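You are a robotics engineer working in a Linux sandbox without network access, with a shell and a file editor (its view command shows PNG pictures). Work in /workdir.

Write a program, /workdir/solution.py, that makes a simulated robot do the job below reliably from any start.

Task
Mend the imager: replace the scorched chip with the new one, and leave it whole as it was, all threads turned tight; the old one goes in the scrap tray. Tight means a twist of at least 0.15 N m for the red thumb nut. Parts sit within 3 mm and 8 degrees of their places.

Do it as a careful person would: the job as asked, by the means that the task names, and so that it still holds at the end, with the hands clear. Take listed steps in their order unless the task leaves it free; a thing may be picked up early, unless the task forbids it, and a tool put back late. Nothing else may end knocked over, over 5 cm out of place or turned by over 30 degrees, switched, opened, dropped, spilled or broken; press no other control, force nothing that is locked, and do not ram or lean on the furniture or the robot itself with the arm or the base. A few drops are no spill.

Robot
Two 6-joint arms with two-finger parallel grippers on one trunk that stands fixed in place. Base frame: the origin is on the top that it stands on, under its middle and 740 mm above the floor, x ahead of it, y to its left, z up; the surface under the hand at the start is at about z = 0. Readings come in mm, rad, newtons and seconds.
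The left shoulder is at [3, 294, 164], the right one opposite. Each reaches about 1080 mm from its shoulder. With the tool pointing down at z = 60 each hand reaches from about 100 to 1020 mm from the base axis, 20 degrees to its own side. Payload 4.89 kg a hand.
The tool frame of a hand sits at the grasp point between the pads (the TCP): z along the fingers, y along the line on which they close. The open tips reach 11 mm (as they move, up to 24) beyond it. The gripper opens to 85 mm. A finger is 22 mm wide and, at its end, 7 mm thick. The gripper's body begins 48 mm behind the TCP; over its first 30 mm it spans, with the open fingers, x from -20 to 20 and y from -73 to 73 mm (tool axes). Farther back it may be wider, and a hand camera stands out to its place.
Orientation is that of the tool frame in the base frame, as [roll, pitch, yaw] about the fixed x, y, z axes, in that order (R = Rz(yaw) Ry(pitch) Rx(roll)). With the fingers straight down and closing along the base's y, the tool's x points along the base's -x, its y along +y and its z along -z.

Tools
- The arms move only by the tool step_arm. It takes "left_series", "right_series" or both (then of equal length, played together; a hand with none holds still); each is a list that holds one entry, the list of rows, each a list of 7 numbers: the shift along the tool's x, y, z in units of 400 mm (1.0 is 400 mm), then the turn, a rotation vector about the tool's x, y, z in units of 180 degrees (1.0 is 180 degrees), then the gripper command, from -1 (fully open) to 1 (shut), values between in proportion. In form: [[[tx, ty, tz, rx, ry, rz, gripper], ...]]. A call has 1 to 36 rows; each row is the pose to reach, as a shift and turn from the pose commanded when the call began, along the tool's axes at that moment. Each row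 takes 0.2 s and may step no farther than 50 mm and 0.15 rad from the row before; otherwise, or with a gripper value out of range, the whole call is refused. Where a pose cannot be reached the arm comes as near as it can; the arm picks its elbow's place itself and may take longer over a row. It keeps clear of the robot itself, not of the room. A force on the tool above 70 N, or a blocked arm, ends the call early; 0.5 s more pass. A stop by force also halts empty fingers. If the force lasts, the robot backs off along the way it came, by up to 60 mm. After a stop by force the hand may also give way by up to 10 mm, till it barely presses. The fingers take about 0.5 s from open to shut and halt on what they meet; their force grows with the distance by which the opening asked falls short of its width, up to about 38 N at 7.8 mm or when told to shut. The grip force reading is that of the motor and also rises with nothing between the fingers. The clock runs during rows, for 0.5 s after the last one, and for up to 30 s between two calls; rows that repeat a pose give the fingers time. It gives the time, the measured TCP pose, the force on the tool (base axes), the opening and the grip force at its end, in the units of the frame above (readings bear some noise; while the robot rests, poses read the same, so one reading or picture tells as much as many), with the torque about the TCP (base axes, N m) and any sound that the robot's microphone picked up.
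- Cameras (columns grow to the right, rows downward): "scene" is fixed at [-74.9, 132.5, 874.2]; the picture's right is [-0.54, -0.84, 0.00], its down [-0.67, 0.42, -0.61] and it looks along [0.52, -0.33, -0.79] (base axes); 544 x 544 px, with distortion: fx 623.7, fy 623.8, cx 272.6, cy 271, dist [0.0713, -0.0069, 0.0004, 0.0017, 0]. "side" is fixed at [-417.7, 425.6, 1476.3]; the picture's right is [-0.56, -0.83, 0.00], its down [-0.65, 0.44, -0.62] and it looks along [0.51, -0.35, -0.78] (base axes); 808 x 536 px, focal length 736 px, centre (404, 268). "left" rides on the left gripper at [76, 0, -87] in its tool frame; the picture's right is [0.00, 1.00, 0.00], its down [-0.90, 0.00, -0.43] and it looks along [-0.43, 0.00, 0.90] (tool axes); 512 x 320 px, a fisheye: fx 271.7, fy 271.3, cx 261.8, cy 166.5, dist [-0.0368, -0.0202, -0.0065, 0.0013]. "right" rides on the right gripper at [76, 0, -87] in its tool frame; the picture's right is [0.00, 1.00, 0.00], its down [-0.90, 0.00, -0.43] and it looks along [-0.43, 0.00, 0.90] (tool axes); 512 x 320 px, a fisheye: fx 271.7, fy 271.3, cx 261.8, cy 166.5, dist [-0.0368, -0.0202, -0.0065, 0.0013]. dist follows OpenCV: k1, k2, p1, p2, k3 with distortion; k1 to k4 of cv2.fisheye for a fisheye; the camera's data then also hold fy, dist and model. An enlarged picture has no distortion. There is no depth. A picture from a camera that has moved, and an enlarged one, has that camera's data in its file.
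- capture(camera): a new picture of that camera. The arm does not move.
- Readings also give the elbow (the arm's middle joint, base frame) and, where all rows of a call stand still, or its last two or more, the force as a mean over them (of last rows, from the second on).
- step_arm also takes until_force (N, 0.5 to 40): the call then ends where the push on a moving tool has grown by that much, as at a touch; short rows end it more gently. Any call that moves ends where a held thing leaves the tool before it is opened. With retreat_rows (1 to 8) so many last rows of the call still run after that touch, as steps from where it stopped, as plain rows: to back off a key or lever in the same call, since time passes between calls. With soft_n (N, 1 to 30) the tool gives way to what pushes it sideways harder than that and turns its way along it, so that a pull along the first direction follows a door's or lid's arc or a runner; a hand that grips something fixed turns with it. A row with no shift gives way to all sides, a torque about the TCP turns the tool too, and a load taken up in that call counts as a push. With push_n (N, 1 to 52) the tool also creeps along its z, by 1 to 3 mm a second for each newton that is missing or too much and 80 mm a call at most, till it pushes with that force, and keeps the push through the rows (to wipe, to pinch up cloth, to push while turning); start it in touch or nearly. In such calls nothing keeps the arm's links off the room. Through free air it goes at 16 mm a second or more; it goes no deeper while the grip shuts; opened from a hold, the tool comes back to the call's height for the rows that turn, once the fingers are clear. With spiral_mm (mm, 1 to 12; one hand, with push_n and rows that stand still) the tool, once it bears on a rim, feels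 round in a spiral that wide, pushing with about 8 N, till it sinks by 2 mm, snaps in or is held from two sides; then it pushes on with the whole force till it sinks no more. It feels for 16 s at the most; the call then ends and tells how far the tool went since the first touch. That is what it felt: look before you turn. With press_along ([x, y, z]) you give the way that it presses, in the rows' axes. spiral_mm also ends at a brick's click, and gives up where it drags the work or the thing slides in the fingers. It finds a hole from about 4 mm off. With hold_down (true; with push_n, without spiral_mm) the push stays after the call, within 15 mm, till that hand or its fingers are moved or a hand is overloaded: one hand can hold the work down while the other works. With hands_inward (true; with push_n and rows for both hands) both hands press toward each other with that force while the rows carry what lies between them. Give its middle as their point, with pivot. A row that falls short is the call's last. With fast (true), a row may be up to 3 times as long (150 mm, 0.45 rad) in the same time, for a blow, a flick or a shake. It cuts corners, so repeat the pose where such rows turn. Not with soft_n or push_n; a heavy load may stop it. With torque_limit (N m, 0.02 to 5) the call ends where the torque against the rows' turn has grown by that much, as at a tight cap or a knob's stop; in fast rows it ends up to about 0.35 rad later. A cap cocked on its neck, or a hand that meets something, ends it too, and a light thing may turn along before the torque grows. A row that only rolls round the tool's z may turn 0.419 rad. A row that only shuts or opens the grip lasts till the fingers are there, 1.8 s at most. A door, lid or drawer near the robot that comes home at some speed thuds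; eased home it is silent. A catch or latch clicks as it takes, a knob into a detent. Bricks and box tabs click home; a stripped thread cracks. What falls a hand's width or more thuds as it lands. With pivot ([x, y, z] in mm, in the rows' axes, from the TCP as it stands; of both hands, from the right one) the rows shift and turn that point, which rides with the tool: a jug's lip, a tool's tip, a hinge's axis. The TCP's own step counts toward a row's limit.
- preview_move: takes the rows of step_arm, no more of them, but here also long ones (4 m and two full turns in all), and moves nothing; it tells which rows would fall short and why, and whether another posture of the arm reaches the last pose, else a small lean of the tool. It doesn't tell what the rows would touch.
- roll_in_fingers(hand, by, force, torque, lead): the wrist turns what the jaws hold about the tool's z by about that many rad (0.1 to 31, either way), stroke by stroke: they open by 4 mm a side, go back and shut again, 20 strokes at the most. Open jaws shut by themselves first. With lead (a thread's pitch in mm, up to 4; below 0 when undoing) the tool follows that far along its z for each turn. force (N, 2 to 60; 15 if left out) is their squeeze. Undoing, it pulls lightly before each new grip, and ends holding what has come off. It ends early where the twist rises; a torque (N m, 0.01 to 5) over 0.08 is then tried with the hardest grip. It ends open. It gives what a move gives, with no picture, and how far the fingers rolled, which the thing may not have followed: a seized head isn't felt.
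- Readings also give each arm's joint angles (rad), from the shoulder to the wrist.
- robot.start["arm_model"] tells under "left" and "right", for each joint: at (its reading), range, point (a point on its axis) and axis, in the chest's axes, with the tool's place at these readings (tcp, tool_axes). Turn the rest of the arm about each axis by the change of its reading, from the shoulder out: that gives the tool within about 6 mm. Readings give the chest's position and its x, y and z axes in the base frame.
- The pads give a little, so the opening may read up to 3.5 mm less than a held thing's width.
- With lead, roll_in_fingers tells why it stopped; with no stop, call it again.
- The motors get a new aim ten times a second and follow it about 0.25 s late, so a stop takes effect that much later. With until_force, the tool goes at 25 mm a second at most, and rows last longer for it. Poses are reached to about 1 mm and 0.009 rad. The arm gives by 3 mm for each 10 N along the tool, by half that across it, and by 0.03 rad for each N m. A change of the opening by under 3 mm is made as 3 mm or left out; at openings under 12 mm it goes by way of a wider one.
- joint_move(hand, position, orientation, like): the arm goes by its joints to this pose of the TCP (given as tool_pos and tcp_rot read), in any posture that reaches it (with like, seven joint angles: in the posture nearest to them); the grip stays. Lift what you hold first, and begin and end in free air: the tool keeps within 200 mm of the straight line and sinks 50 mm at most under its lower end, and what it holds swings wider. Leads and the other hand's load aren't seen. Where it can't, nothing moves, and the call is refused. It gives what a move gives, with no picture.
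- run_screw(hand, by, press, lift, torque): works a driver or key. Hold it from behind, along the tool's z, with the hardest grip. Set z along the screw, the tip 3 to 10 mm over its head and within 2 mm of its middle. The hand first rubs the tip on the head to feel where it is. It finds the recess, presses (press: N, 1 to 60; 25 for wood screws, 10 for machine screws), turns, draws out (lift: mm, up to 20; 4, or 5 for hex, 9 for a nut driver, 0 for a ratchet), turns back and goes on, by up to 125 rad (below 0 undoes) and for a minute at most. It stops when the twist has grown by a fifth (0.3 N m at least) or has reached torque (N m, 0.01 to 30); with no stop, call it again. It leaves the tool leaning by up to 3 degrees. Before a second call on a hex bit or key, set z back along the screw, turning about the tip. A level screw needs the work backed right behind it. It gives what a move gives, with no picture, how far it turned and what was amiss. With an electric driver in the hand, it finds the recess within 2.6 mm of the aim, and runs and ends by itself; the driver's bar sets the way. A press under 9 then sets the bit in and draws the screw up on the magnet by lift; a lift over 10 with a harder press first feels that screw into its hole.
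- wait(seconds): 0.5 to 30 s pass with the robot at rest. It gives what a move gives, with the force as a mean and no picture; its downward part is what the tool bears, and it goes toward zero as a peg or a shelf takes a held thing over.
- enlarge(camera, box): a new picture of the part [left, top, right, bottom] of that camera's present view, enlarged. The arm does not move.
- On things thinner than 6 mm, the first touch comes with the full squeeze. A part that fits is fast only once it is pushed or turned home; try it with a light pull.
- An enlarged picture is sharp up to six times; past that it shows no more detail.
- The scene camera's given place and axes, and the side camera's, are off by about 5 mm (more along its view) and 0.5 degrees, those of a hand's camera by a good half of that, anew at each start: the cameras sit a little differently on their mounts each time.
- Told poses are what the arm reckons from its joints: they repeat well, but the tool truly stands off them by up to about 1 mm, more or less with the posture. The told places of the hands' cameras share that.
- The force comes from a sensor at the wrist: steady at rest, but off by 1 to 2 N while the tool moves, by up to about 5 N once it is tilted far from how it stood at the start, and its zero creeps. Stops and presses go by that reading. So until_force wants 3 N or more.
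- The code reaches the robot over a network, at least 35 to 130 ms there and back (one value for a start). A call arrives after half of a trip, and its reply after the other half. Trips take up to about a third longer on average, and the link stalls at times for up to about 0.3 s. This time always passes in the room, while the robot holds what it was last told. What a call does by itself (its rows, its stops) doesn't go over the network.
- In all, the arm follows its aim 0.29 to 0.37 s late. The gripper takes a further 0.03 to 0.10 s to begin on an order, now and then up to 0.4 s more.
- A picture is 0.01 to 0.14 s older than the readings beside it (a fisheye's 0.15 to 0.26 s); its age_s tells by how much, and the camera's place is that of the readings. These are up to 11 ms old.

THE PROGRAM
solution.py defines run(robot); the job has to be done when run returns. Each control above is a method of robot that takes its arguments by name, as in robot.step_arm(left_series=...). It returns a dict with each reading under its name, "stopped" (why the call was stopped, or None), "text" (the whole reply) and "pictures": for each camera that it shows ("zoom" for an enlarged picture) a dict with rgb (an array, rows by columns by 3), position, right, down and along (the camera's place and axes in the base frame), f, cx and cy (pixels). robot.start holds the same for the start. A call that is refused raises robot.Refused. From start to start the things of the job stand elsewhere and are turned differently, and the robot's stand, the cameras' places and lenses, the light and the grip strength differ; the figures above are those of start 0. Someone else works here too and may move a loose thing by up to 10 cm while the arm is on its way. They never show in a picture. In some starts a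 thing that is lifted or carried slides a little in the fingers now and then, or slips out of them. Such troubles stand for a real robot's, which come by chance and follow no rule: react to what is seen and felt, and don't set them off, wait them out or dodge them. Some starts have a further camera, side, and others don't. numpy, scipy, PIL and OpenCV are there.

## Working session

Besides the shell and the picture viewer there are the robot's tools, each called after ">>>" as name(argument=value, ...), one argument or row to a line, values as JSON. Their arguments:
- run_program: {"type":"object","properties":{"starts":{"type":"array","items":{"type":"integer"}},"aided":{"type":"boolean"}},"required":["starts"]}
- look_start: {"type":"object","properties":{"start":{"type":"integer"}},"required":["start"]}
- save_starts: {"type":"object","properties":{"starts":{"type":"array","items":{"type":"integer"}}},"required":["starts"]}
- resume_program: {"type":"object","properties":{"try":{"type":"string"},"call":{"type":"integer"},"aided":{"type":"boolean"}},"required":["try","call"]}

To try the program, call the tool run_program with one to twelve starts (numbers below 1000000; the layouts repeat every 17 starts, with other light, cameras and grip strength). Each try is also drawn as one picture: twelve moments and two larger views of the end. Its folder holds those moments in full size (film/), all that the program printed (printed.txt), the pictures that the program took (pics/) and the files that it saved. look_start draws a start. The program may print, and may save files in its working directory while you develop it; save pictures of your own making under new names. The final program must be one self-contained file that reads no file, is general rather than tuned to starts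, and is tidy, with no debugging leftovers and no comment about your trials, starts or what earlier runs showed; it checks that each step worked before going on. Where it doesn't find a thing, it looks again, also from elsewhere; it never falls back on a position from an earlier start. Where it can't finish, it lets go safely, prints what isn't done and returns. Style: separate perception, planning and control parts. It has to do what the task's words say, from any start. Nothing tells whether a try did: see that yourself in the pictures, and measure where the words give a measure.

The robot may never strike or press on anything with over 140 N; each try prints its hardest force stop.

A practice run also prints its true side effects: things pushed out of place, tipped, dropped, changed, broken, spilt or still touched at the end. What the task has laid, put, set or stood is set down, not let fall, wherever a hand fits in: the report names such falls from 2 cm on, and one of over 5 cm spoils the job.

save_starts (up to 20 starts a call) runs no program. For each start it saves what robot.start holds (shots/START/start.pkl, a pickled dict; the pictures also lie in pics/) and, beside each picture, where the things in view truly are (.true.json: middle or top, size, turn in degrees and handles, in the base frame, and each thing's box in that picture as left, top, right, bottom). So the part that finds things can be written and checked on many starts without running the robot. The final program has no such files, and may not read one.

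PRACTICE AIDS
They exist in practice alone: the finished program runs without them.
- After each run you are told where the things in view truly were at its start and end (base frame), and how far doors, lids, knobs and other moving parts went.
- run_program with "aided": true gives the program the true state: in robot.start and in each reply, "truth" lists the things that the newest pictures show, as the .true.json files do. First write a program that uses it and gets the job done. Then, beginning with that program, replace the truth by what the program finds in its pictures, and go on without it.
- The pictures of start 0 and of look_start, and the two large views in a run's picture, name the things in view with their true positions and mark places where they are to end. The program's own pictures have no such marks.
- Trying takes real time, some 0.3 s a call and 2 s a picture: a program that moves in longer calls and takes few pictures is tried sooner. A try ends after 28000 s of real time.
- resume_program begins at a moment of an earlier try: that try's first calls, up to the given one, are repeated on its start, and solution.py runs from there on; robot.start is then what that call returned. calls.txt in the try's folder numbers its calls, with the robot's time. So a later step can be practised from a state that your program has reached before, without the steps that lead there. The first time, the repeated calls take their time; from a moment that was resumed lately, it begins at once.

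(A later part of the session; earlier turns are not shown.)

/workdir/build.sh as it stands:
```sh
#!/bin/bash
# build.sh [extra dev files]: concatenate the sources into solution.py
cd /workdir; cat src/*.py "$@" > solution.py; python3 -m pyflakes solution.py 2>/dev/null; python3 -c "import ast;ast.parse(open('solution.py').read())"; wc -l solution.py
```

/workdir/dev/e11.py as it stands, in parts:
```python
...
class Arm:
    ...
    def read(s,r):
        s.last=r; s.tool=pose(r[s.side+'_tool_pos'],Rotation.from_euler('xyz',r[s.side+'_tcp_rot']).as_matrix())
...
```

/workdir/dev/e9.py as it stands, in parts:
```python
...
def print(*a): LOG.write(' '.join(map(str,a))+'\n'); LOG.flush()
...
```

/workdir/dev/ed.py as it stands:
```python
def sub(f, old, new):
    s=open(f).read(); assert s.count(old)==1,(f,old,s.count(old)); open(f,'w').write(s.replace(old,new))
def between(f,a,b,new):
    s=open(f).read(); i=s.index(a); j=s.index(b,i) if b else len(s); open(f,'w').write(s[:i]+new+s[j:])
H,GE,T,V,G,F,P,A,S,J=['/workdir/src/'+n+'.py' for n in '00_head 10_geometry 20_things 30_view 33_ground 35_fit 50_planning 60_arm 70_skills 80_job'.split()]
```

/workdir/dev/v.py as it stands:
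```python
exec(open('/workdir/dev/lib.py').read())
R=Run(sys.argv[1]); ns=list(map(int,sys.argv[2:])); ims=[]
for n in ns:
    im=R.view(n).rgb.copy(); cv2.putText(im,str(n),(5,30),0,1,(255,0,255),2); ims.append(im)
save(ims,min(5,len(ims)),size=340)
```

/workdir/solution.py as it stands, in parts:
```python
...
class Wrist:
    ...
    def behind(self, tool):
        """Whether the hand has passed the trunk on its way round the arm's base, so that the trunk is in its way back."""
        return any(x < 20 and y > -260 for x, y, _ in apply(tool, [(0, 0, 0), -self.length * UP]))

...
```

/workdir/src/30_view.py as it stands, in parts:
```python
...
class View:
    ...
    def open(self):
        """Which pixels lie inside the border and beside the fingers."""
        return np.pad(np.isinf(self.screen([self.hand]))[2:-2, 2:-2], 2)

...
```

```bash
cd /workdir && sed -n 1,135p runs/042_start6/log.txt | cut -c1-190
```

```text
 523.0 examine -> contact frame w0 [453.9 -396.4 -0.0 yaw -45 tilt 0.0] m 0.97 err [-0.1 -0.4 -0. ] T yaw -45.0 tilt 0 
 523.0 look_past -> w0 wall 156 
 523.0 choose_grasp -> (0, 0, 5) play 16 clash -1.5 turn 3.1 tool [453.9 -396.4 24.9 yaw 135 tilt 0.0v] q7 0.5 
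 531.9  find_in_hand -> w1 m 0.97 d [0.4 0.1 0.5] [ 0.002 -0.005  0.003] err [-0.1  0.  -0.3] T yaw -45.0 tilt 0 
 542.7 == DROP 0 frame tray call 14
 548.5  search -> contact frame w[2, 3] [340.8 -230.5 1.2 yaw -83 tilt 4.7] 0.92 
 548.5 examine -> contact frame w3 [340.8 -230.5 1.2 yaw -83 tilt 4.7] m 0.92 err [ 0.1 -0.4  0.2] T yaw -83.0 tilt 4 
 555.8  search -> contact frame w[4, 5] [340.8 -230.5 1.0 yaw 97 tilt 4.5] 0.94 
 555.8 examine -> contact frame w5 [340.8 -230.5 1.0 yaw 97 tilt 4.5] m 0.94 err [ 0.1 -0.4 -0. ] T yaw -83.0 tilt 4 
 567.3 look_past -> w8 wall 202 
 574.3 examine -> scrap tray w10 [450.1 -237.6 -0.0 yaw -45 tilt 0.0] m 0.82 err [ 0.1 -0.6 -0.5] T yaw -45.0 tilt 0 
 574.3 choose_grasp -> (-34, 0, 5) play 16 clash -2.0 turn 3.1 tool [338.5 -196.5 27.3 yaw 97 tilt 4.5v] q7 1.7 
 584.6  find_in_hand -> w11 m 0.66 d [-1.   0.   1.3] [-0.002 -0.011  0.002] err [-0.  -1.6 -0.5] T yaw -83.0 tilt 4 
 587.9 choose_target -> [454.0 -396.0 0.0 yaw -45 tilt 0.0] False tool [429.5 -371.4 27.7 yaw 135 tilt 0.6v] 
 591.0  find_in_hand -> w12 m 0.76 d [0.1 0.2 0.1] [-0.001 -0.002  0.   ] err [ 1.  -1.  -0.9] T yaw -45.0 tilt 1 
 605.5 examine -> contact frame w14 [453.6 -395.1 -0.0 yaw -45 tilt 0.0] m 0.96 err [ 0.6 -0.1 -0. ] T yaw -45.0 tilt 0 
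 613.4  search -> thumb nut w[15, 16] [273.1 -228.2 32.1 yaw -21 tilt 0.1v] 0.67 
 618.5  search -> thumb nut w[15, 16, 17] [273.2 -228.3 32.1 yaw -91 tilt 0.1v] 0.70 
 618.5 examine -> thumb nut w17 [273.2 -228.3 32.1 yaw -91 tilt 0.1v] m 0.70 err [ 0.2 -0.3  0.1] T yaw -164.0 tilt 180 
 625.8  search -> thumb nut w[18, 19] [273.3 -228.1 32.2 yaw -89 tilt 0.2v] 0.71 
 625.8 examine -> thumb nut w19 [273.3 -228.1 32.3 yaw -91 tilt 0.2v] m 0.72 err [ 0.3 -0.1  0.3] T yaw -164.0 tilt 180 
 625.8 look_past -> w19 wall 254 
 625.8 choose_grasp -> (0, 0, 27) play 16 clash -0.7 turn 1.6 tool [283.3 -240.1 22.7 yaw 130 tilt 59.6v] q7 0.3 
 639.1  find_in_hand -> w20 m 0.73 d [0.2 0.  0.2] [ 0.001 -0.001  0.002] err [ 0.6 -0.9  0.9] T yaw -164.0 tilt 180 
 651.6 == DROP 1 nut edge call 87
 657.4  search -> thumb nut w[21, 22]  
 664.8  search -> thumb nut w[21, 22, 23]  
 664.8 examine -> thumb nut w23 [198.8 -81.4 72.4 yaw 160 tilt 60.7v] m 0.03 err [81.7 66.7 48.6] T yaw 5.0 tilt 0 
 675.5 search -> thumb nut w[24, 25, 26] [53.4 -8.7 6.2 yaw 170 tilt 80.1] 0.58 
 684.4  search -> thumb nut w[27, 28] [53.9 -8.4 6.6 yaw -54 tilt 80.9] 0.40 
 689.4  search -> thumb nut w[27, 28, 29] [54.0 -8.4 6.8 yaw -110 tilt 81.1] 0.23 
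 689.4 examine -> thumb nut w29 [54.0 -8.4 6.8 yaw -110 tilt 81.1] m 0.23 err [ 0.5  0.2 -0.7] T yaw -34.0 tilt 80 
 699.1  search -> thumb nut w[30, 31] [125.4 -134.9 6.7 yaw -33 tilt 0.2] 0.15 
 704.4  search -> thumb nut w[30, 31, 32] [126.3 -133.9 10.2 yaw -114 tilt 16.2] 0.12 
 704.4 examine -> thumb nut w32 [126.3 -133.9 10.2 yaw -114 tilt 16.2] m 0.12 err [ 1.5 -2.3  9.6] T yaw 5.0 tilt 0 
 722.9 search -> thumb nut w[33, 34, 35, 36] [124.0 -136.0 1.3 yaw -173 tilt 1.3] 0.67 
 732.7  search -> thumb nut w[37, 38] [116.9 -134.2 10.5 yaw -132 tilt 20.2] 0.17 
 737.6  search -> thumb nut w[37, 38, 39] [123.3 -145.1 3.3 yaw -33 tilt 18.4] 0.15 
 737.6 examine -> thumb nut w39 [124.0 -136.0 1.3 yaw -173 tilt 1.3] m 0.39 err [ 1.6 -1.1  1.3] T yaw 5.0 tilt 0 
 747.5  search -> thumb nut w[40, 41] [53.8 -8.8 9.5 yaw -24 tilt 80.5] 0.26 
 752.7  search -> thumb nut w[40, 41, 42] [50.6 -35.6 -2.8 yaw -125 tilt 9.0] 0.32 
 752.7 examine -> thumb nut w42 [50.6 -35.6 -2.8 yaw -125 tilt 9.0] m 0.32 err [ -1.7 -10.9   3. ] T yaw -34.0 tilt 80 
 772.3 search -> thumb nut w[43, 44, 45, 46] [119.9 -134.0 30.3 yaw 16 tilt 16.4] 0.24 
 781.5  search -> thumb nut w[47, 48] [127.0 -135.2 10.3 yaw 77 tilt 16.4] 0.18 
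 789.7  search -> thumb nut w[47, 48, 49] [126.0 -136.1 8.6 yaw 72 tilt 9.3] 0.09 
 789.7 examine -> thumb nut w49 [126.0 -136.1 8.6 yaw 72 tilt 9.3] m 0.09 err [ 1.4 -1.4  8.4] T yaw 5.0 tilt 0 
 798.4  search -> thumb nut w[50, 51] [54.0 -8.2 5.3 yaw -29 tilt 80.9] 0.29 
 804.0  search -> thumb nut w[50, 51, 52] [49.6 -37.4 31.7 yaw -106 tilt 7.2v] 0.23 
 804.0 examine -> thumb nut w52 [53.8 -8.5 8.1 yaw -161 tilt 81.0] m 0.34 err [0.4 0.  0.6] T yaw -34.0 tilt 80 
 815.1  search -> new chip w[53, 54] [249.1 -390.1 6.1 yaw 85 tilt 14.4] 0.87 
 815.1 examine -> new chip w54 [249.1 -390.1 6.1 yaw 85 tilt 14.4] m 0.87 err [-0.2 -0.1 -0.2] T yaw 85.0 tilt 13 
 815.1 look_past -> w54 wall 162 
 815.1  preview no right hand would fall short: row 14, 15, 16, 17, 18 (row 14: the arm would meet the robot's body; short by 7.0 mm and 0.0 rad; no clear posture reaches the last pose from 
 815.1  preview no right hand would fall short: row 22, 23, 24, 25, 26 (row 22: the arm would meet the robot's body; short by 7.0 mm and 0.0 rad; no clear posture reaches the last pose from 
 815.1 choose_grasp -> (0, 0, 6) play 16 clash -3.4 turn 3.1 tool [253.3 -395.4 33.1 yaw -94 tilt 10.8v] q7 -2.1 
 827.1  find_in_hand -> w55 m 0.88 d [ 0.  -0.1  1.2] [-0.002  0.008  0.003] err [ 0.2 -0.3 -0.6] T yaw 85.0 tilt 13 
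 838.9 == DROP 2 new_chip tray call 194
 844.8  search -> new chip w[56, 57] [454.2 -234.5 13.7 yaw 13 tilt 1.7] 0.93 
 844.8 examine -> new chip w57 [454.2 -234.5 13.7 yaw 13 tilt 1.7] m 0.93 err [ 0.1  0.3 -0.4] T yaw -167.0 tilt 0 
 852.3 examine -> new chip w59 [454.3 -234.8 14.2 yaw 13 tilt 2.0] m 0.94 err [0.3 0.  0. ] T yaw -167.0 tilt 0 
 871.8 look_past -> w63 wall 207 
 875.7 examine -> scrap tray w64 [450.2 -236.7 -0.0 yaw -45 tilt 0.0] m 0.73 err [ 0.2  0.3 -0.5] T yaw -45.0 tilt 0 
 875.7 choose_grasp -> (0, 0, 6) play 16 clash -2.8 turn 0.0 tool [454.3 -235.8 41.0 yaw -167 tilt 2.0v] q7 -0.1 
 886.1  find_in_hand -> w65 m 0.85 d [0.5 0.4 0.1] [ 0.005 -0.01  -0.007] err [-0.  -0.1  0.1] T yaw -167.0 tilt 0 
 888.8 choose_target -> [320.0 -224.0 0.0 yaw -45 tilt 0.0] False tool [319.9 -223.1 26.9 yaw -45 tilt 0.6v] 
 893.3  find_in_hand -> w66 m 0.80 d [-0.3 -0.1  0.6] [-0.001  0.009 -0.002] err [-0.4 -0.9  0. ] T yaw -45.0 tilt 2 
 907.6 examine -> new chip w68 [320.8 -223.8 0.0 yaw -45 tilt 0.0] m 0.93 err [-0.2 -0.8 -0.1] T yaw -45.0 tilt 0 
 914.2 examine -> backing plate w70 [338.1 -314.7 -0.0 yaw -44 tilt 0.0] m 0.83 err [ 0.1  0.3 -0. ] T yaw -44.0 tilt 0 
 914.2 look_past -> w70 wall 277 
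 914.2 choose_grasp -> (0, 0, 5) play 16 clash -2.0 turn 3.1 tool [338.1 -314.7 26.2 yaw 136 tilt 0.0v] q7 0.7 
 923.2  find_in_hand -> w71 m 0.85 d [-0.5  0.1  0.2] [ 0.001 -0.005 -0.001] err [ 0.3  0.  -0.4] T yaw -44.0 tilt 0 
 934.8 == DROP 3 plate edge call 258
 940.6  search -> backing plate w[72, 73] [83.6 -50.1 38.8 yaw -147 tilt 70.4v] 0.31 
 945.6  search -> backing plate w[72, 73, 74] [100.8 -54.9 38.6 yaw -178 tilt 56.6] 0.29 
 945.6 examine -> backing plate w74 [100.8 -54.9 38.6 yaw -178 tilt 56.6] m 0.29 err [ 28.5 -31.6  28.8] T yaw -96.0 tilt 141 
 957.5 search -> backing plate w[75, 76, 77] [67.6 -23.0 6.1 yaw -97 tilt 19.7] 0.68 
 966.0  search -> backing plate w[78, 79] [63.8 -49.1 40.6 yaw -122 tilt 85.0] 0.36 
 970.6  search -> backing plate w[78, 79, 80] [72.5 -24.0 5.8 yaw -95 tilt 12.0] 0.46 
 970.6 examine -> backing plate w80 [72.5 -24.0 5.8 yaw -95 tilt 12.0] m 0.46 err [ 2.7 -0.8 -2.3] T yaw -96.0 tilt 141 cpu 3.0
 979.2  search -> backing plate w[81, 82] [71.4 -23.7 5.2 yaw -95 tilt 4.6] 0.65 
 984.5  search -> backing plate w[81, 82, 83] [71.1 -24.0 4.7 yaw -95 tilt 5.0] 0.49 
 984.5 examine -> backing plate w83 [70.8 -23.5 4.0 yaw -95 tilt 0.0] m 0.46 err [ 1.8 -0.5 -4. ] T yaw -96.0 tilt 141 cpu 3.1
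 993.0  search -> backing plate w[84, 85] [66.2 -50.1 45.3 yaw -95 tilt 89.8v] 0.42 
 998.3  search -> backing plate w[84, 85, 86] [70.5 -23.3 3.0 yaw -96 tilt 9.3] 0.43 
 998.3 examine -> backing plate w86 [72.1 -24.1 4.3 yaw -95 tilt 11.6] m 0.47 err [ 2.4 -0.8 -3.8] T yaw -96.0 tilt 141 
1008.2  search -> backing plate w[87, 88] [70.7 -23.8 2.1 yaw 84 tilt 8.2] 0.48 
1013.2  search -> backing plate w[87, 88, 89] [70.6 -23.8 2.4 yaw -96 tilt 9.4] 0.37 
1013.2 examine -> backing plate w89 [70.6 -23.8 2.4 yaw -96 tilt 9.4] m 0.37 err [ 2.3 -0.9 -5.6] T yaw -96.0 tilt 141 
1032.5 search -> backing plate w[90, 91, 92, 93] [66.7 -23.5 8.0 yaw 84 tilt 34.7] 0.71 
1044.8  search -> backing plate w[94, 95] [72.4 -24.6 4.6 yaw 86 tilt 14.4] 0.51 
1049.8  search -> backing plate w[94, 95, 96] [72.8 -24.1 6.2 yaw 85 tilt 13.3] 0.48 
1049.8 examine -> backing plate w96 [72.8 -24.1 6.2 yaw 85 tilt 13.3] m 0.48 err [ 2.9 -0.9 -1.9] T yaw -96.0 tilt 141 
1057.7  search -> backing plate w[97, 98] [61.3 -58.2 41.3 yaw -54 tilt 69.6v] 0.26 
1064.6  search -> backing plate w[97, 98, 99] [72.6 -23.7 5.9 yaw -96 tilt 10.9] 0.48 
1064.6 examine -> backing plate w99 [72.6 -23.7 5.9 yaw -96 tilt 10.9] m 0.48 err [ 2.9 -0.7 -2.2] T yaw -96.0 tilt 141 cpu 3.1
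1074.2  search -> backing plate w[100, 101] [72.5 -24.2 4.7 yaw -95 tilt 12.8] 0.52 
1079.0  search -> backing plate w[100, 101, 102] [72.8 -24.0 5.8 yaw -95 tilt 12.4] 0.48 
1079.0 examine -> backing plate w102 [72.8 -24.0 5.8 yaw -95 tilt 12.4] m 0.48 err [ 2.9 -0.9 -2.3] T yaw -96.0 tilt 141 
1086.3  search -> backing plate w[103, 104] [62.5 -38.7 39.6 yaw -46 tilt 79.6] 0.39 
1093.0  search -> backing plate w[103, 104, 105] [71.5 -23.5 6.7 yaw -96 tilt 3.6] 0.44 
1093.0 examine -> backing plate w105 [71.5 -23.5 6.7 yaw -96 tilt 3.6] m 0.44 err [ 2.3 -0.5 -1.3] T yaw -96.0 tilt 141 
1102.7  search -> backing plate w[106, 107] [72.2 -24.3 4.3 yaw -95 tilt 13.1] 0.53 
1107.3  search -> backing plate w[106, 107, 108] [72.6 -24.1 5.8 yaw -95 tilt 13.0] 0.48 
1107.3 examine -> backing plate w108 [72.7 -24.1 6.1 yaw -95 tilt 12.6] m 0.48 err [ 2.8 -0.9 -2. ] T yaw -96.0 tilt 141 
1127.4 search -> backing plate w[109, 110, 111, 112] [71.6 -22.5 3.1 yaw -97 tilt 6.8] 0.28 
1137.3  search -> backing plate w[113, 114] [71.9 -24.1 4.0 yaw -95 tilt 12.0] 0.58 
1145.5  search -> backing plate w[113, 114, 115] [72.6 -23.6 6.4 yaw 84 tilt 12.0] 0.49 
1145.5 examine -> backing plate w115 [72.6 -23.6 6.4 yaw 84 tilt 12.0] m 0.49 err [ 2.8 -0.6 -1.7] T yaw -96.0 tilt 141 
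1155.5  search -> backing plate w[116, 117] [71.4 -39.5 42.7 yaw -179 tilt 76.7] 0.35 
1159.3  search -> backing plate w[116, 117, 118] [66.9 -23.2 8.5 yaw 84 tilt 39.3] 0.60 
1159.3 examine -> backing plate w118 [66.9 -23.2 8.5 yaw 84 tilt 39.3] m 0.60 err [ 0.4 -0.4 -0.5] T yaw -96.0 tilt 141 
1167.6  search -> backing plate w[119, 120] [72.7 -23.2 5.1 yaw 84 tilt 12.9] 0.60 
1172.4  search -> backing plate w[119, 120, 121] [72.9 -23.3 5.9 yaw -96 tilt 13.0] 0.46 
1172.4 examine -> backing plate w121 [66.9 -23.1 8.3 yaw 84 tilt 39.0] m 0.50 err [ 0.4 -0.3 -0.6] T yaw -96.0 tilt 141 
1182.7  search -> backing plate w[122, 123] [71.6 -23.7 5.3 yaw 85 tilt 6.4] 0.49 
1186.6  search -> backing plate w[122, 123, 124] [71.4 -23.8 4.9 yaw 85 tilt 5.1] 0.59 
1186.6 examine -> backing plate w124 [70.7 -23.6 4.0 yaw 84 tilt 0.0] m 0.57 err [ 1.7 -0.6 -4. ] T yaw -96.0 tilt 141 
1195.0  search -> backing plate w[125, 126] [72.2 -23.6 4.5 yaw 84 tilt 11.4] 0.62 
1200.4  search -> backing plate w[125, 126, 127] [71.7 -24.3 2.9 yaw 86 tilt 12.5] 0.42 
1200.4 examine -> backing plate w127 [72.0 -24.2 3.9 yaw 85 tilt 12.5] m 0.46 err [ 2.2 -0.8 -4.2] T yaw -96.0 tilt 141 
1200.4 look_past -> w127 wall 287 
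1200.4 choose_grasp -> (44, 0, 5) play 7 clash 2.2 turn 3.1 tool [82.9 -71.1 34.0 yaw 73 tilt 41.9v] q7 2.2 cpu 3.2
1200.4 choose_drag -> None 
1215.7   # 422 STOP stopped in row 10 (right hand): the force on the tool passed its limit [85.2, -72.5, 37.2] gap 35.6 F [-0.5, 0.0, -1.8] 
1217.3   reach_round !! the fingers met something on their way down
1217.3  pick !! the fingers met something on their way down
1226.3  search -> backing plate w[128, 129] [54.7 -49.9 41.6 yaw -75 tilt 86.4] 0.27 
1231.5  search -> backing plate w[128, 129, 130] [69.3 -23.5 9.0 yaw -96 tilt 28.0] 0.42 
1231.5 examine -> backing plate w130 [66.9 -23.1 8.7 yaw -96 tilt 39.2] m 0.51 err [ 0.4 -0.3 -0.2] T yaw -96.0 tilt 141 
1243.4 search -> backing plate w[131, 132, 133] [72.2 -24.2 4.0 yaw 85 tilt 11.4] 0.46 
1251.8  search -> backing plate w[134, 135] [59.3 -51.0 36.7 yaw -111 tilt 87.3v] 0.25 
1256.6  search -> backing plate w[134, 135, 136] [72.3 -24.1 6.0 yaw 85 tilt 10.5] 0.49 
1256.6 examine -> backing plate w136 [72.3 -24.1 6.0 yaw 85 tilt 10.5] m 0.49 err [ 2.6 -0.8 -2. ] T yaw -96.0 tilt 141 
1264.8  search -> backing plate w[137, 138] [72.8 -24.0 4.4 yaw 85 tilt 16.1] 0.55 
1270.0  search -> backing plate w[137, 138, 139] [71.9 -23.7 15.4 yaw -96 tilt 39.2v] 0.50 
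```

```bash
cd /workdir && python3 dev/v.py 042_start6 27 28 29 40 41 42 && ls runs/042_start6 | head -20; cat dev/wrap.py | head -80
```

```text
calls.txt
drops.txt
film
film.png
log.txt
pics
printed.txt
solution.py
state20.pkl
state21.pkl
state22.pkl
state23.pkl
state24.pkl
state25.pkl
state26.pkl
state27.pkl
state28.pkl
state29.pkl
state30.pkl
state31.pkl


# ---- development wrapper ----
import pickle as _pk, time as _tm, traceback as _tb
_LOG = open('log.txt', 'w'); _S = dict(clock=0, truth=[], depth=0, n=0, calls=0); _V = []
def _log(*a): _LOG.write(f"{_S['clock']:6.1f} " + ' ' * _S['depth'] + ' '.join(map(str, a)) + '\n'); _LOG.flush()
def _p(m): return f"[{m[0,3]:.1f} {m[1,3]:.1f} {m[2,3]:.1f} yaw {np.degrees(yaw_of(m)):.0f} tilt {np.degrees(np.arccos(np.clip(abs(m[2,2]),0,1))):.1f}{'v' if m[2,2]<0 else ''}]"
_NAMES = {'thumb nut': 'red thumb nut', 'cooler': 'finned chip cooler', 'driver board': 'chip driver board'}
def _truth(thing, where):
    c = apply(where, thing.shape.centre)
    T = [t for t in _S['truth'] if t['name'] == _NAMES.get(thing.name, thing.name) and 'centre' in t]
    if not T: return ''
    t = min(T, key=lambda t: norm(c - t['centre']))
    return f"err {(c - t['centre']).round(1)} T yaw {t['yaw']} tilt {t['tilt']}"
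class _Proxy:
    def __init__(s, r): s._r = r; s.start = r.start; s.Refused = r.Refused
    def __getattr__(s, n):
        def call(**k):
            r = (_HOOK and _HOOK(s._r, n, k)) or getattr(s._r, n)(**k); _S['calls'] += 1
            _S['clock'] = r.get('clock', _S['clock'])
            if n == 'enlarge': _S['truth'] = r.get('truth') or []
            if n == 'preview_move' and 'every row is in reach' not in r['text']: _log('preview no', r['text'][:260].replace(chr(10), ' | '))
            if n == 'roll_in_fingers': _log('roll', [l for l in r['text'].split('\n') if 'roll' in l or 'twist' in l], r['right_torque'])
            if n == 'step_arm' and (r['stopped'] or 'heard' in r['text'] or 'out of reach' in r['text'] or 'push_n' in k):
                _log('#', _S['calls'], 'STOP', (r['stopped'] or '')[:70], r['right_tool_pos'], 'gap', r['right_finger_gap'], 'F', r['right_wrist_force'], r.get('heard', ''))
            return r
        return call
def _trace(owner, name, before=None, after=None):
    f = getattr(owner, name) if isinstance(owner, type) else owner[name]
    def g(*a, **k):
        if before: _log(name, before(*a, **k))
        _S['depth'] += 1; t0 = _tm.process_time()
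        try: r = f(*a, **k)
        except (Mishap, Failure) as e: _log(name, '!!', e); raise
        finally: _S['depth'] -= 1
        if after: _log(name, '->', after(r, *a, **k), f"cpu {_tm.process_time()-t0:.1f}" if _tm.process_time()-t0 > 3 else '')
        return r
    setattr(owner, name, g) if isinstance(owner, type) else owner.__setitem__(name, g)
_look = Scout.look
def _look2(s, box):
    pic = s.arm.robot.enlarge(camera=s.arm.side, box=box)["pictures"]["zoom"]
    v = View(pic, s.arm.tool, s.arm.gap, s.mount); v.n = len(_V)
    _V.append(dict(pic={k: x for k, x in pic.items() if k != 'rgb'}, tool=s.arm.tool, gap=s.arm.gap, mount=s.mount, truth=_S['truth'], call=_S['calls'], poses=[t.pose for t in s.kit.all]))
    cv2.imwrite(f'w{v.n:03d}.png', pic['rgb'][..., ::-1]); _pk.dump(_V, open('views.pkl', 'wb'))
    return v
Scout.look = _look2
_G = globals()
def _save(job):
    _pk.dump(dict(poses=[t.pose for t in job.kit.all], ground=job.ground.__dict__, mount=job.scout.mount, step=_S['step']), open(f"state{_S['step']:02d}.pkl", 'wb'))
_steps = Job.steps
def _steps2(job):
    def wrapped(k, name, f):
        def g(*a):
            _S['step'] = k; _save(job); _log(f"== {k} {name} call {_S['calls']}"); f(*a)
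        return g
    steps = [(name, wrapped(k, name, f), a) for k, (name, f, a) in enumerate(_steps(job))]
    if _RESUME:
        d = _pk.load(open(f'/workdir/runs/{_RESUME[0]}/state{_RESUME[1]:02d}.pkl', 'rb'))
        for t, p in zip(job.kit.all, d['poses']): t.pose = p
        job.ground.__dict__.update(d['ground']); job.scout.mount = d['mount']; job.arm.opening = min(job.arm.gap, 85)
        steps = steps[_RESUME[1]:_RESUME[2]]
    return steps
Job.steps = _steps2; _RESUME = None
_trace(Scout, 'gauge', after=lambda r, s, t: f"{t.name} {_p(t.pose)} {_truth(t, t.pose)}")
_trace(Scout, 'examine', after=lambda r, s, t, g: f"{t.name} w{len(_V)-1} " + f"{_p(r.pose)} m {r.merit:.2f} {_truth(t, r.pose)}")
_trace(_G, 'search', after=lambda r, v, t, *a: f"{t.name} w{[x.n for x in v]} " + ' '.join(f"{_p(x.pose)} {x.merit:.2f}" for x in r[:1]))
_trace(_G, 'find_in_hand', after=lambda r, v, p, e, *a: f"w{v.n} m {r.merit:.2f} d {(inv(v.hand[1]) @ r.pose @ pose(a[0]) - inv(v.hand[1]) @ e @ pose(a[0]))[:3, 3].round(1)} {turn_of(inv(v.hand[1]) @ r.pose @ inv(e) @ v.hand[1]).round(3)} {_truth(p, r.pose)}")
_trace(_G, 'calibrate', after=lambda r, *a: f"{r[0][:3, 3].round(1)} {turn_of(r[0]).round(4)} {_p(r[1])}")
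_trace(Planner, 'choose_grasp', after=lambda h, s, p, *a: h and f"{h.grip.pinch} play {h.grip.play} clash {s.clash(h.tool_for(p.pose), h.grip, s.heights(p)):.1f} turn {h.grip.turn:.1f} tool {_p(h.tool_for(p.pose))} q7 {s.wrist.angle(h.tool_for(p.pose)):.1f}")
_trace(Planner, 'choose_target', after=lambda t, s, h, *a: f"{_p(t.pose)} {t.in_imager} tool {_p(h.tool_for(t.pose))}")
_trace(Planner, 'choose_drag', after=lambda w, s, p: w and f"{_p(w[0])} {_p(w[1])}")
_tw = Arm.twist_after
def _tw2(s, by):
    r = _tw(s, by); _LOG.write(f'{r:.2f} '); return r
Arm.twist_after = _tw2
_trace(Scout, 'look_past', after=lambda r, s, p: f"w{len(_V)-1} wall {norm((s.ground.nearest_wall(p) - p)[:2]):.0f}")
_trace(Arm, 'pull', after=lambda r, s, *a: f"{r:.1f} z {s.tool[2, 3]}")
_trace(Hand, 'fit', after=lambda r, s, a, t: f"{(s.arm.tool - t)[:3, 3].round(1)} {difference(s.arm.tool, t)[1]:.3f} F {s.arm.force}")
for _n in ('pick', 'put', 'unscrew', 'screw_down', 'tighten', 'reach_round', 'close_on'): _trace(Hand, _n)
_HOOK = None
```

View /workdir/pics/a.png

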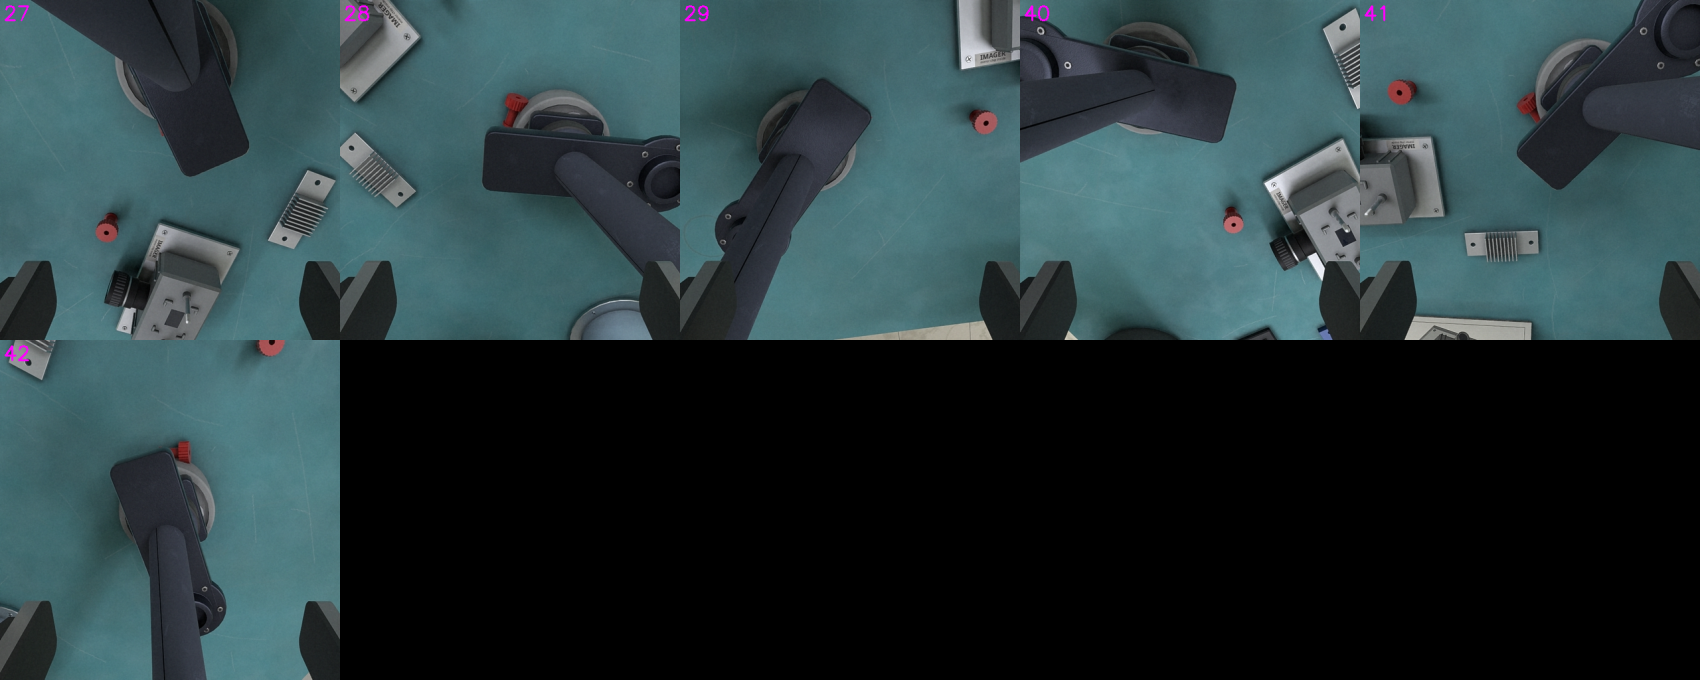

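```bash
cd /workdir && awk 'length > 120 {print FILENAME": "FNR": "length}' src/*.py; for f in src/*.py; do echo "$f: $(tail -c 3 $f | xxd -p)"; done; python3 - <<'E'
import re,glob
src=''.join(open(f).read() for f in sorted(glob.glob('/workdir/src/*.py')))
names=set(re.findall(r'def (\w+)',src))|set(re.findall(r'^\s*([A-Z_]{2,})\b',src,re.M))
for n in sorted(names):
    c=len(re.findall(r'\b'+n+r'\b',src))
    if c<2: print('unused',n)
for n in sorted(set(re.findall(r'self\.(\w+)',src))):
    c=len(re.findall(r'\b'+n+r'\b',src))
    if c<2: print('unused attr',n)
E
cat dev/summ.py; cat dev/slips.py | head -30
```

```text
src/50_planning.py: 35: 122
src/00_head.py: 
src/10_geometry.py: 
src/20_things.py: 
src/30_view.py: 
src/33_ground.py: 
src/35_fit.py: 
src/50_planning.py: 
src/60_arm.py: 
src/70_skills.py: 
src/80_job.py: 
unused __post_init__
import sys,re,glob
# prints the unusual lines of logs
for d in sorted(glob.glob('/workdir/runs/'+sys.argv[1]+'*')):
    L=open(d+'/log.txt').read().split('\n'); print('#####',d.split('/')[-1],L[-2][:40])
    for l in L:
        m=re.search(r' m (\d\.\d\d)',l); e=re.search(r'err \[(.*?)\]',l)
        bad=('!!' in l and 'pick' not in l) or 'preview no' in l or ('STOP' in l) or (m and float(m[1])<0.7) or (e and max(abs(float(x)) for x in e[1].split())>1.9) or 'Trace' in l or 'Error' in l
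        if bad: print(re.sub(r'stopped in row \d+ \(right hand\): ','',re.sub(' +',' ',l))[:150])
import glob,re,pickle,sys
for f in sorted(glob.glob('/workdir/runs/*/log.txt')):
    L=open(f).read().split('\n'); step=''
    for i,l in enumerate(L):
        if '==' in l: step=l.split('==')[1].strip()[:32]
        if 'left the tool' in l:
            pos=re.search(r'\[([^\]]*)\] gap',l)
            nxt=[x for x in L[i:i+60] if 'examine ->' in x and 'err' in x and 'scrap tray' not in x.split('->')[1][:14]]
            good=[x for x in nxt if float(re.search(r' m (\S+)',x)[1])>0.55]
            print(f.split('/')[3],'|',step,'|',pos and pos[1],'|',re.sub(r' cpu.*| err \[.*?\]','',good[0].split('->')[1]) if good else '-')bash: xxd: command not found
bash: xxd: command not found
bash: xxd: command not found
bash: xxd: command not found
bash: xxd: command not found
bash: xxd: command not found
bash: xxd: command not found
bash: xxd: command not found
bash: xxd: command not found
bash: xxd: command not found
```

```bash
cd /workdir && python3 - <<'E'
import glob
exec(open('dev/ed.py').read())
sub(P,'"""Whether the hand has passed the trunk on its way round the arm\'s base, so that the trunk is in its way back."""','"""Whether the hand has swung past the trunk, so that the trunk is in its way back."""')
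fs=sorted(glob.glob('src/*.py'))
for f in fs:
    s=open(f).read().rstrip('\n')
    open(f,'w').write(s+('\n' if f==fs[-1] else '\n\n\n'))
E
./build.sh && cp solution.py /tmp/final_candidate_a.py && cp -r src /tmp/src_a && ./build.sh dev/wrap.py; sed -n 80,200p dev/wrap.py
```

```text
1854 solution.py
1939 solution.py
_HOOK = None
_run = run
def run(robot):
    try: _run(_Proxy(robot))
    except Exception: _log(_tb.format_exc()); print(_tb.format_exc()[-600:])
    _log('END', _tm.process_time())
```

>>> run_program(
  starts=[12,221,303,313,400,401,402],
  aided=true,
)

```text
start 12: the program ran to its end; ended at 1273 s after 736 calls; force stops 0; side effects: none; picture: runs/043_start12/film.png
truly, at the start (base frame, mm): new chip middle [234.0, -338.0, 5.0], turned -101.0 degrees; chip driver board middle [242.0, -182.0, 76.0], turned -45.0 degrees; backing plate middle [242.0, -182.0, 76.0], turned -45.0 degrees; finned chip cooler middle [242.0, -182.0, 90.0], turned -45.0 degrees; red thumb nut middle [216.0, -156.0, 101.0], turned -45.0 degrees; red thumb nut middle [268.0, -209.0, 101.0], turned -45.0 degrees; scrap tray top [449.0, -308.0, 4.0], turned -45.0 degrees; chip carrier middle [346.0, -382.0, 6.0], turned -45.0 degrees; imager leaflet middle [305.0, 86.0, 133.0], turned -46.0 degrees; scrap tray middle [449.0, -308.0, 13.0], turned -45.0 degrees
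truly, at the end (base frame, mm): new chip middle [242.0, -182.0, 57.0], turned 135.0 degrees; chip driver board middle [243.0, -182.0, 77.0], turned -45.0 degrees; backing plate middle [242.0, -182.0, 76.0], turned -45.0 degrees; finned chip cooler middle [242.0, -182.0, 90.0], turned -45.0 degrees; red thumb nut middle [216.0, -156.0, 101.0], turned 107.0 degrees; red thumb nut middle [268.0, -209.0, 101.0], turned 1.0 degrees; scorched chip middle [449.0, -308.0, 9.0], turned -15.0 degrees; scrap tray top [449.0, -308.0, 4.0], turned -45.0 degrees; imager leaflet middle [305.0, 86.0, 133.0], turned -46.0 degrees; chip carrier middle [346.0, -382.0, 6.0], turned -45.0 degrees; scrap tray middle [449.0, -308.0, 13.0], turned -45.0 degrees
new chip: the part slipped out of the fingers; trying again
new chip: the part slipped out of the fingers; trying again
The imager is mended.

start 221: the program ran to its end; ended at 1444 s after 881 calls; force stops 0; side effects: none; picture: runs/043_start221/film.png
truly, at the start (base frame, mm): new chip middle [271.0, -152.0, 9.0], turned 52.0 degrees; chip driver board middle [342.0, -100.0, 76.0], turned -90.0 degrees; backing plate middle [342.0, -100.0, 76.0], turned -90.0 degrees; finned chip cooler middle [342.0, -100.0, 90.0], turned -90.0 degrees; red thumb nut middle [342.0, -63.0, 101.0], turned -90.0 degrees; red thumb nut middle [342.0, -137.0, 101.0], turned -90.0 degrees; scrap tray top [400.0, -335.0, 4.0], turned -90.0 degrees; imager leaflet middle [643.0, -51.0, 133.0], turned -82.0 degrees; scrap tray middle [400.0, -335.0, 13.0], turned -90.0 degrees; chip carrier middle [275.0, -315.0, 6.0], turned -90.0 degrees
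truly, at the end (base frame, mm): new chip middle [342.0, -100.0, 57.0], turned 89.0 degrees; chip driver board middle [342.0, -100.0, 77.0], turned -90.0 degrees; backing plate middle [342.0, -99.0, 76.0], turned -91.0 degrees; finned chip cooler middle [342.0, -100.0, 90.0], turned -89.0 degrees; red thumb nut middle [342.0, -63.0, 101.0], turned 70.0 degrees; red thumb nut middle [342.0, -137.0, 101.0], turned 23.0 degrees; scorched chip middle [401.0, -335.0, 9.0], turned 180.0 degrees; scrap tray top [400.0, -335.0, 4.0], turned -90.0 degrees; imager leaflet middle [643.0, -51.0, 133.0], turned -82.0 degrees; chip carrier middle [275.0, -315.0, 6.0], turned -90.0 degrees; scrap tray middle [400.0, -335.0, 13.0], turned -90.0 degrees
thumb nut: the fingers did not close on the part; trying again
The imager is mended.

start 303: the program ran to its end; ended at 1192 s after 668 calls; force stops 0; side effects: none; picture: runs/043_start303/film.png
truly, at the start (base frame, mm): new chip middle [231.0, -199.0, 10.0], turned 98.0 degrees; chip driver board middle [171.0, -112.0, 76.0], turned -45.0 degrees; backing plate middle [171.0, -112.0, 76.0], turned -45.0 degrees; finned chip cooler middle [171.0, -112.0, 90.0], turned -45.0 degrees; red thumb nut middle [145.0, -86.0, 101.0], turned -45.0 degrees; red thumb nut middle [197.0, -138.0, 101.0], turned -45.0 degrees; scrap tray top [124.0, -258.0, 4.0], turned -40.0 degrees; imager leaflet middle [391.0, 53.0, 133.0], turned -39.0 degrees; chip carrier middle [276.0, -311.0, 6.0], turned -45.0 degrees; scrap tray middle [124.0, -258.0, 13.0], turned -40.0 degrees
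truly, at the end (base frame, mm): new chip middle [171.0, -112.0, 57.0], turned 134.0 degrees; chip driver board middle [172.0, -112.0, 77.0], turned -45.0 degrees; backing plate middle [171.0, -111.0, 76.0], turned -45.0 degrees; finned chip cooler middle [171.0, -112.0, 90.0], turned -46.0 degrees; red thumb nut middle [145.0, -86.0, 101.0], turned 110.0 degrees; red thumb nut middle [197.0, -138.0, 101.0], turned 83.0 degrees; scorched chip middle [123.0, -257.0, 9.0], turned 80.0 degrees; scrap tray top [124.0, -258.0, 4.0], turned -40.0 degrees; scrap tray middle [124.0, -258.0, 13.0], turned -40.0 degrees; imager leaflet middle [391.0, 53.0, 133.0], turned -39.0 degrees; chip carrier middle [276.0, -311.0, 6.0], turned -45.0 degrees
contact frame: the fingers did not close on the part; trying again
The imager is mended.

start 313: the program ran to its end; ended at 1216 s after 709 calls; force stops 0; side effects: none; picture: runs/043_start313/film.png
truly, at the start (base frame, mm): new chip middle [254.0, -403.0, 5.0], turned 146.0 degrees; chip driver board middle [242.0, -182.0, 76.0], turned -45.0 degrees; backing plate middle [242.0, -182.0, 76.0], turned -45.0 degrees; finned chip cooler middle [242.0, -182.0, 90.0], turned -45.0 degrees; red thumb nut middle [216.0, -156.0, 101.0], turned -45.0 degrees; red thumb nut middle [268.0, -209.0, 101.0], turned -45.0 degrees; scrap tray top [387.0, -264.0, 4.0], turned -32.0 degrees; imager leaflet middle [377.0, 33.0, 133.0], turned -46.0 degrees; scrap tray middle [387.0, -264.0, 13.0], turned -32.0 degrees
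truly, at the end (base frame, mm): new chip middle [241.0, -182.0, 57.0], turned 135.0 degrees; chip driver board middle [242.0, -182.0, 77.0], turned -45.0 degrees; backing plate middle [242.0, -182.0, 76.0], turned -45.0 degrees; finned chip cooler middle [242.0, -182.0, 90.0], turned -45.0 degrees; red thumb nut middle [216.0, -156.0, 101.0], turned 102.0 degrees; red thumb nut middle [268.0, -209.0, 101.0], turned 63.0 degrees; scorched chip middle [387.0, -264.0, 9.0], turned -2.0 degrees; scrap tray top [387.0, -264.0, 4.0], turned -32.0 degrees; imager leaflet middle [377.0, 33.0, 133.0], turned -46.0 degrees; scrap tray middle [387.0, -264.0, 13.0], turned -32.0 degrees; chip carrier middle [346.0, -382.0, 6.0], turned -45.0 degrees
backing plate: the fingers did not close on the part; trying again
backing plate: the fingers did not close on the part; trying again
backing plate: the fingers did not close on the part; trying again
The imager is mended.

start 400: the program ran to its end; ended at 1144 s after 679 calls; force stops 0; side effects: none; picture: runs/043_start400/film.png
truly, at the start (base frame, mm): new chip middle [222.0, -331.0, 5.0], turned 100.0 degrees; chip driver board middle [242.0, -182.0, 76.0], turned -45.0 degrees; backing plate middle [242.0, -182.0, 76.0], turned -45.0 degrees; finned chip cooler middle [242.0, -182.0, 90.0], turned -45.0 degrees; red thumb nut middle [216.0, -156.0, 101.0], turned -45.0 degrees; red thumb nut middle [268.0, -209.0, 101.0], turned -45.0 degrees; scrap tray top [449.0, -308.0, 4.0], turned -45.0 degrees; chip carrier middle [346.0, -382.0, 6.0], turned -45.0 degrees; scrap tray middle [449.0, -308.0, 13.0], turned -45.0 degrees; imager leaflet middle [398.0, 57.0, 133.0], turned -32.0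 degrees
truly, at the end (base frame, mm): new chip middle [242.0, -182.0, 57.0], turned 134.0 degrees; chip driver board middle [242.0, -182.0, 77.0], turned -45.0 degrees; backing plate middle [242.0, -182.0, 76.0], turned -45.0 degrees; finned chip cooler middle [242.0, -182.0, 90.0], turned -45.0 degrees; red thumb nut middle [216.0, -156.0, 101.0], turned 116.0 degrees; red thumb nut middle [268.0, -209.0, 101.0], turned 57.0 degrees; scorched chip middle [449.0, -308.0, 9.0], turned -15.0 degrees; scrap tray top [449.0, -308.0, 4.0], turned -45.0 degrees; imager leaflet middle [398.0, 57.0, 133.0], turned -32.0 degrees; chip carrier middle [346.0, -382.0, 6.0], turned -45.0 degrees; scrap tray middle [449.0, -308.0, 13.0], turned -45.0 degrees
contact frame: the part slipped out of the fingers; trying again
The imager is mended.

start 401: the program ran to its end; ended at 1247 s after 689 calls; force stops 0; side effects: none; picture: runs/043_start401/film.png
truly, at the start (base frame, mm): new chip middle [114.0, -267.0, 5.0], turned 64.0 degrees; chip driver board middle [171.0, -112.0, 76.0], turned -45.0 degrees; backing plate middle [171.0, -112.0, 76.0], turned -45.0 degrees; finned chip cooler middle [171.0, -112.0, 90.0], turned -45.0 degrees; red thumb nut middle [145.0, -86.0, 101.0], turned -45.0 degrees; red thumb nut middle [197.0, -138.0, 101.0], turned -45.0 degrees; scorched chip middle [171.0, -112.0, 57.0], turned -45.0 degrees; scrap tray top [378.0, -237.0, 4.0], turned -45.0 degrees; imager leaflet middle [422.0, 23.0, 133.0], turned -35.0 degrees; chip carrier middle [276.0, -311.0, 6.0], turned -45.0 degrees; scrap tray middle [378.0, -237.0, 13.0], turned -45.0 degrees
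truly, at the end (base frame, mm): new chip middle [171.0, -112.0, 57.0], turned 135.0 degrees; chip driver board middle [172.0, -112.0, 77.0], turned -45.0 degrees; backing plate middle [171.0, -112.0, 76.0], turned -45.0 degrees; finned chip cooler middle [171.0, -112.0, 90.0], turned -45.0 degrees; red thumb nut middle [145.0, -86.0, 101.0], turned 110.0 degrees; red thumb nut middle [197.0, -138.0, 101.0], turned 74.0 degrees; scorched chip middle [379.0, -237.0, 9.0], turned -165.0 degrees; scrap tray top [378.0, -237.0, 4.0], turned -45.0 degrees; imager leaflet middle [422.0, 23.0, 133.0], turned -35.0 degrees; chip carrier middle [276.0, -311.0, 6.0], turned -45.0 degrees; scrap tray middle [378.0, -237.0, 13.0], turned -45.0 degrees
The imager is mended.

start 402: the program ran to its end; ended at 1185 s after 645 calls; force stops 0; side effects: none; picture: runs/043_start402/film.png
truly, at the start (base frame, mm): new chip middle [411.0, -457.0, 5.0], turned 115.0 degrees; chip driver board middle [242.0, -182.0, 76.0], turned -45.0 degrees; backing plate middle [242.0, -182.0, 76.0], turned -45.0 degrees; finned chip cooler middle [242.0, -182.0, 90.0], turned -45.0 degrees; red thumb nut middle [216.0, -156.0, 101.0], turned -45.0 degrees; red thumb nut middle [268.0, -209.0, 101.0], turned -45.0 degrees; scrap tray top [449.0, -308.0, 4.0], turned -45.0 degrees; imager leaflet middle [302.0, 49.0, 133.0], turned -51.0 degrees; scrap tray middle [449.0, -308.0, 13.0], turned -45.0 degrees; chip carrier middle [346.0, -382.0, 6.0], turned -45.0 degrees
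truly, at the end (base frame, mm): new chip middle [242.0, -182.0, 57.0], turned 135.0 degrees; chip driver board middle [242.0, -182.0, 77.0], turned -46.0 degrees; backing plate middle [242.0, -182.0, 76.0], turned -46.0 degrees; finned chip cooler middle [242.0, -182.0, 90.0], turned -45.0 degrees; red thumb nut middle [216.0, -156.0, 101.0], turned 103.0 degrees; red thumb nut middle [268.0, -209.0, 101.0], turned 68.0 degrees; scorched chip middle [449.0, -308.0, 9.0], turned -16.0 degrees; scrap tray top [449.0, -308.0, 4.0], turned -45.0 degrees; imager leaflet middle [302.0, 49.0, 133.0], turned -51.0 degrees; chip carrier middle [346.0, -382.0, 6.0], turned -45.0 degrees; scrap tray middle [449.0, -308.0, 13.0], turned -45.0 degrees
The imager is mended.
```

```bash
cd /workdir && for s in 221 303 313; do echo "#### $s"; grep -n -B4 -A3 "close_on !!" runs/043_start$s/log.txt | cut -c1-170; done; head -5 runs/043_start313/calls.txt
```

```text
#### 221
118- 702.5 == 13 screw on the thumb nut call 410
119- 705.1 examine -> thumb nut w76 [240.4 -35.5 0.0 yaw -120 tilt 0.0] m 0.83 err [ 1.4 -0.5  0. ] T yaw -24.0 tilt 0 
120- 705.1 look_past -> w76 wall 244 
121- 705.1 choose_grasp -> (0, 0, 27) play 16 clash -21.0 turn 0.0 tool [240.4 -35.5 45.6 yaw -120 tilt 0.0v] q7 -0.2 
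122: 716.9   close_on !! the fingers did not close on the part
123- 716.9  pick !! the fingers did not close on the part
124- 722.8  search -> thumb nut w[77, 78] [310.3 31.3 7.3 yaw -87 tilt 81.8] 0.67 
125- 731.0  search -> thumb nut w[77, 78, 79] [310.2 31.4 7.1 yaw -58 tilt 81.4] 0.64 
#### 303
77- 598.4 == 9 fit the contact frame call 319
78- 604.0 examine -> contact frame w57 [515.5 -299.6 -0.0 yaw -45 tilt 0.0] m 0.94 err [-0.5  0.4 -0. ] T yaw -45.0 tilt 0 
79- 610.0 look_past -> w58 wall 189 
80- 610.0 choose_grasp -> (0, 0, 5) play 16 clash -1.5 turn 3.1 tool [515.5 -299.6 24.9 yaw 135 tilt 0.0v] q7 0.8 
81: 624.5   close_on !! the fingers did not close on the part
82- 624.5  pick !! the fingers did not close on the part
83- 630.7  search -> contact frame w[59, 60] [487.3 -240.5 0.3 yaw 136 tilt 0.6] 0.92 
84- 630.7 examine -> contact frame w60 [487.4 -240.4 0.0 yaw 136 tilt 0.0] m 0.93 err [-0.6  0.6  0. ] T yaw -44.0 tilt 0 
#### 313
34- 355.2 == 4 take off the backing plate call 187
35- 364.2 examine -> backing plate w26 [242.5 -183.0 73.0 yaw -45 tilt 6.6] m 0.81 err [ 0.2 -1.3  1. ] T yaw -45.0 tilt 0 
36- 364.2 look_past -> w26 wall 154 
37- 364.2 choose_grasp -> (44, 0, 5) play 16 clash -1.2 turn 3.1 tool [271.1 -216.6 101.8 yaw 135 tilt 8.3v] q7 0.9 
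38: 383.1   close_on !! the fingers did not close on the part
39- 383.1  pick !! the fingers did not close on the part
40- 389.2  search -> backing plate w[27, 28] [242.0 -183.1 72.9 yaw 136 tilt 7.3] 0.81 
41- 389.2 examine -> backing plate w28 [242.0 -183.1 72.9 yaw 136 tilt 7.3] m 0.81 err [ 0.6 -1.4  0.9] T yaw -44.0 tilt 0 
42- 389.2 look_past -> w28 wall 154 
43- 389.2 choose_grasp -> (-44, 0, 5) play 16 clash -1.5 turn 3.1 tool [207.9 -155.0 101.7 yaw 136 tilt 7.3v] q7 1.4 
44: 404.8   close_on !! the fingers did not close on the part
45- 404.8  pick !! the fingers did not close on the part
46- 410.9  search -> backing plate w[29, 30] [242.8 -183.8 72.0 yaw -45 tilt 0.4] 0.90 
47- 410.9 examine -> backing plate w30 [242.8 -183.8 72.0 yaw -45 tilt 0.4] m 0.90 err [-0.2 -1.7  0. ] T yaw -45.0 tilt 0 
--
118- 710.5 == 11 fit the backing plate call 404
119- 715.2 examine -> backing plate w72 [459.0 -426.5 0.0 yaw -45 tilt 0.0] m 0.76 err [-0.  -1.5  0. ] T yaw -45.0 tilt 0 
120- 715.2 look_past -> w72 wall 184 
121- 715.2 choose_grasp -> (0, 0, 5) play 16 clash -2.0 turn 3.1 tool [459.0 -426.5 26.2 yaw 135 tilt 0.0v] q7 0.4 
122: 725.8   close_on !! the fingers did not close on the part
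123- 725.8  pick !! the fingers did not close on the part
124- 731.8  search -> backing plate w[73, 74] [410.7 -449.6 0.1 yaw 134 tilt 0.2] 0.80 
125- 731.8 examine -> backing plate w74 [410.7 -449.7 0.0 yaw 134 tilt 0.0] m 0.79 err [-0.3 -0.7  0. ] T yaw -46.0 tilt 0 
1 1.7 s step_arm
2 4.4 s step_arm
3 6.2 s step_arm
4 7.5 s step_arm
5 12.8 s step_arm
```

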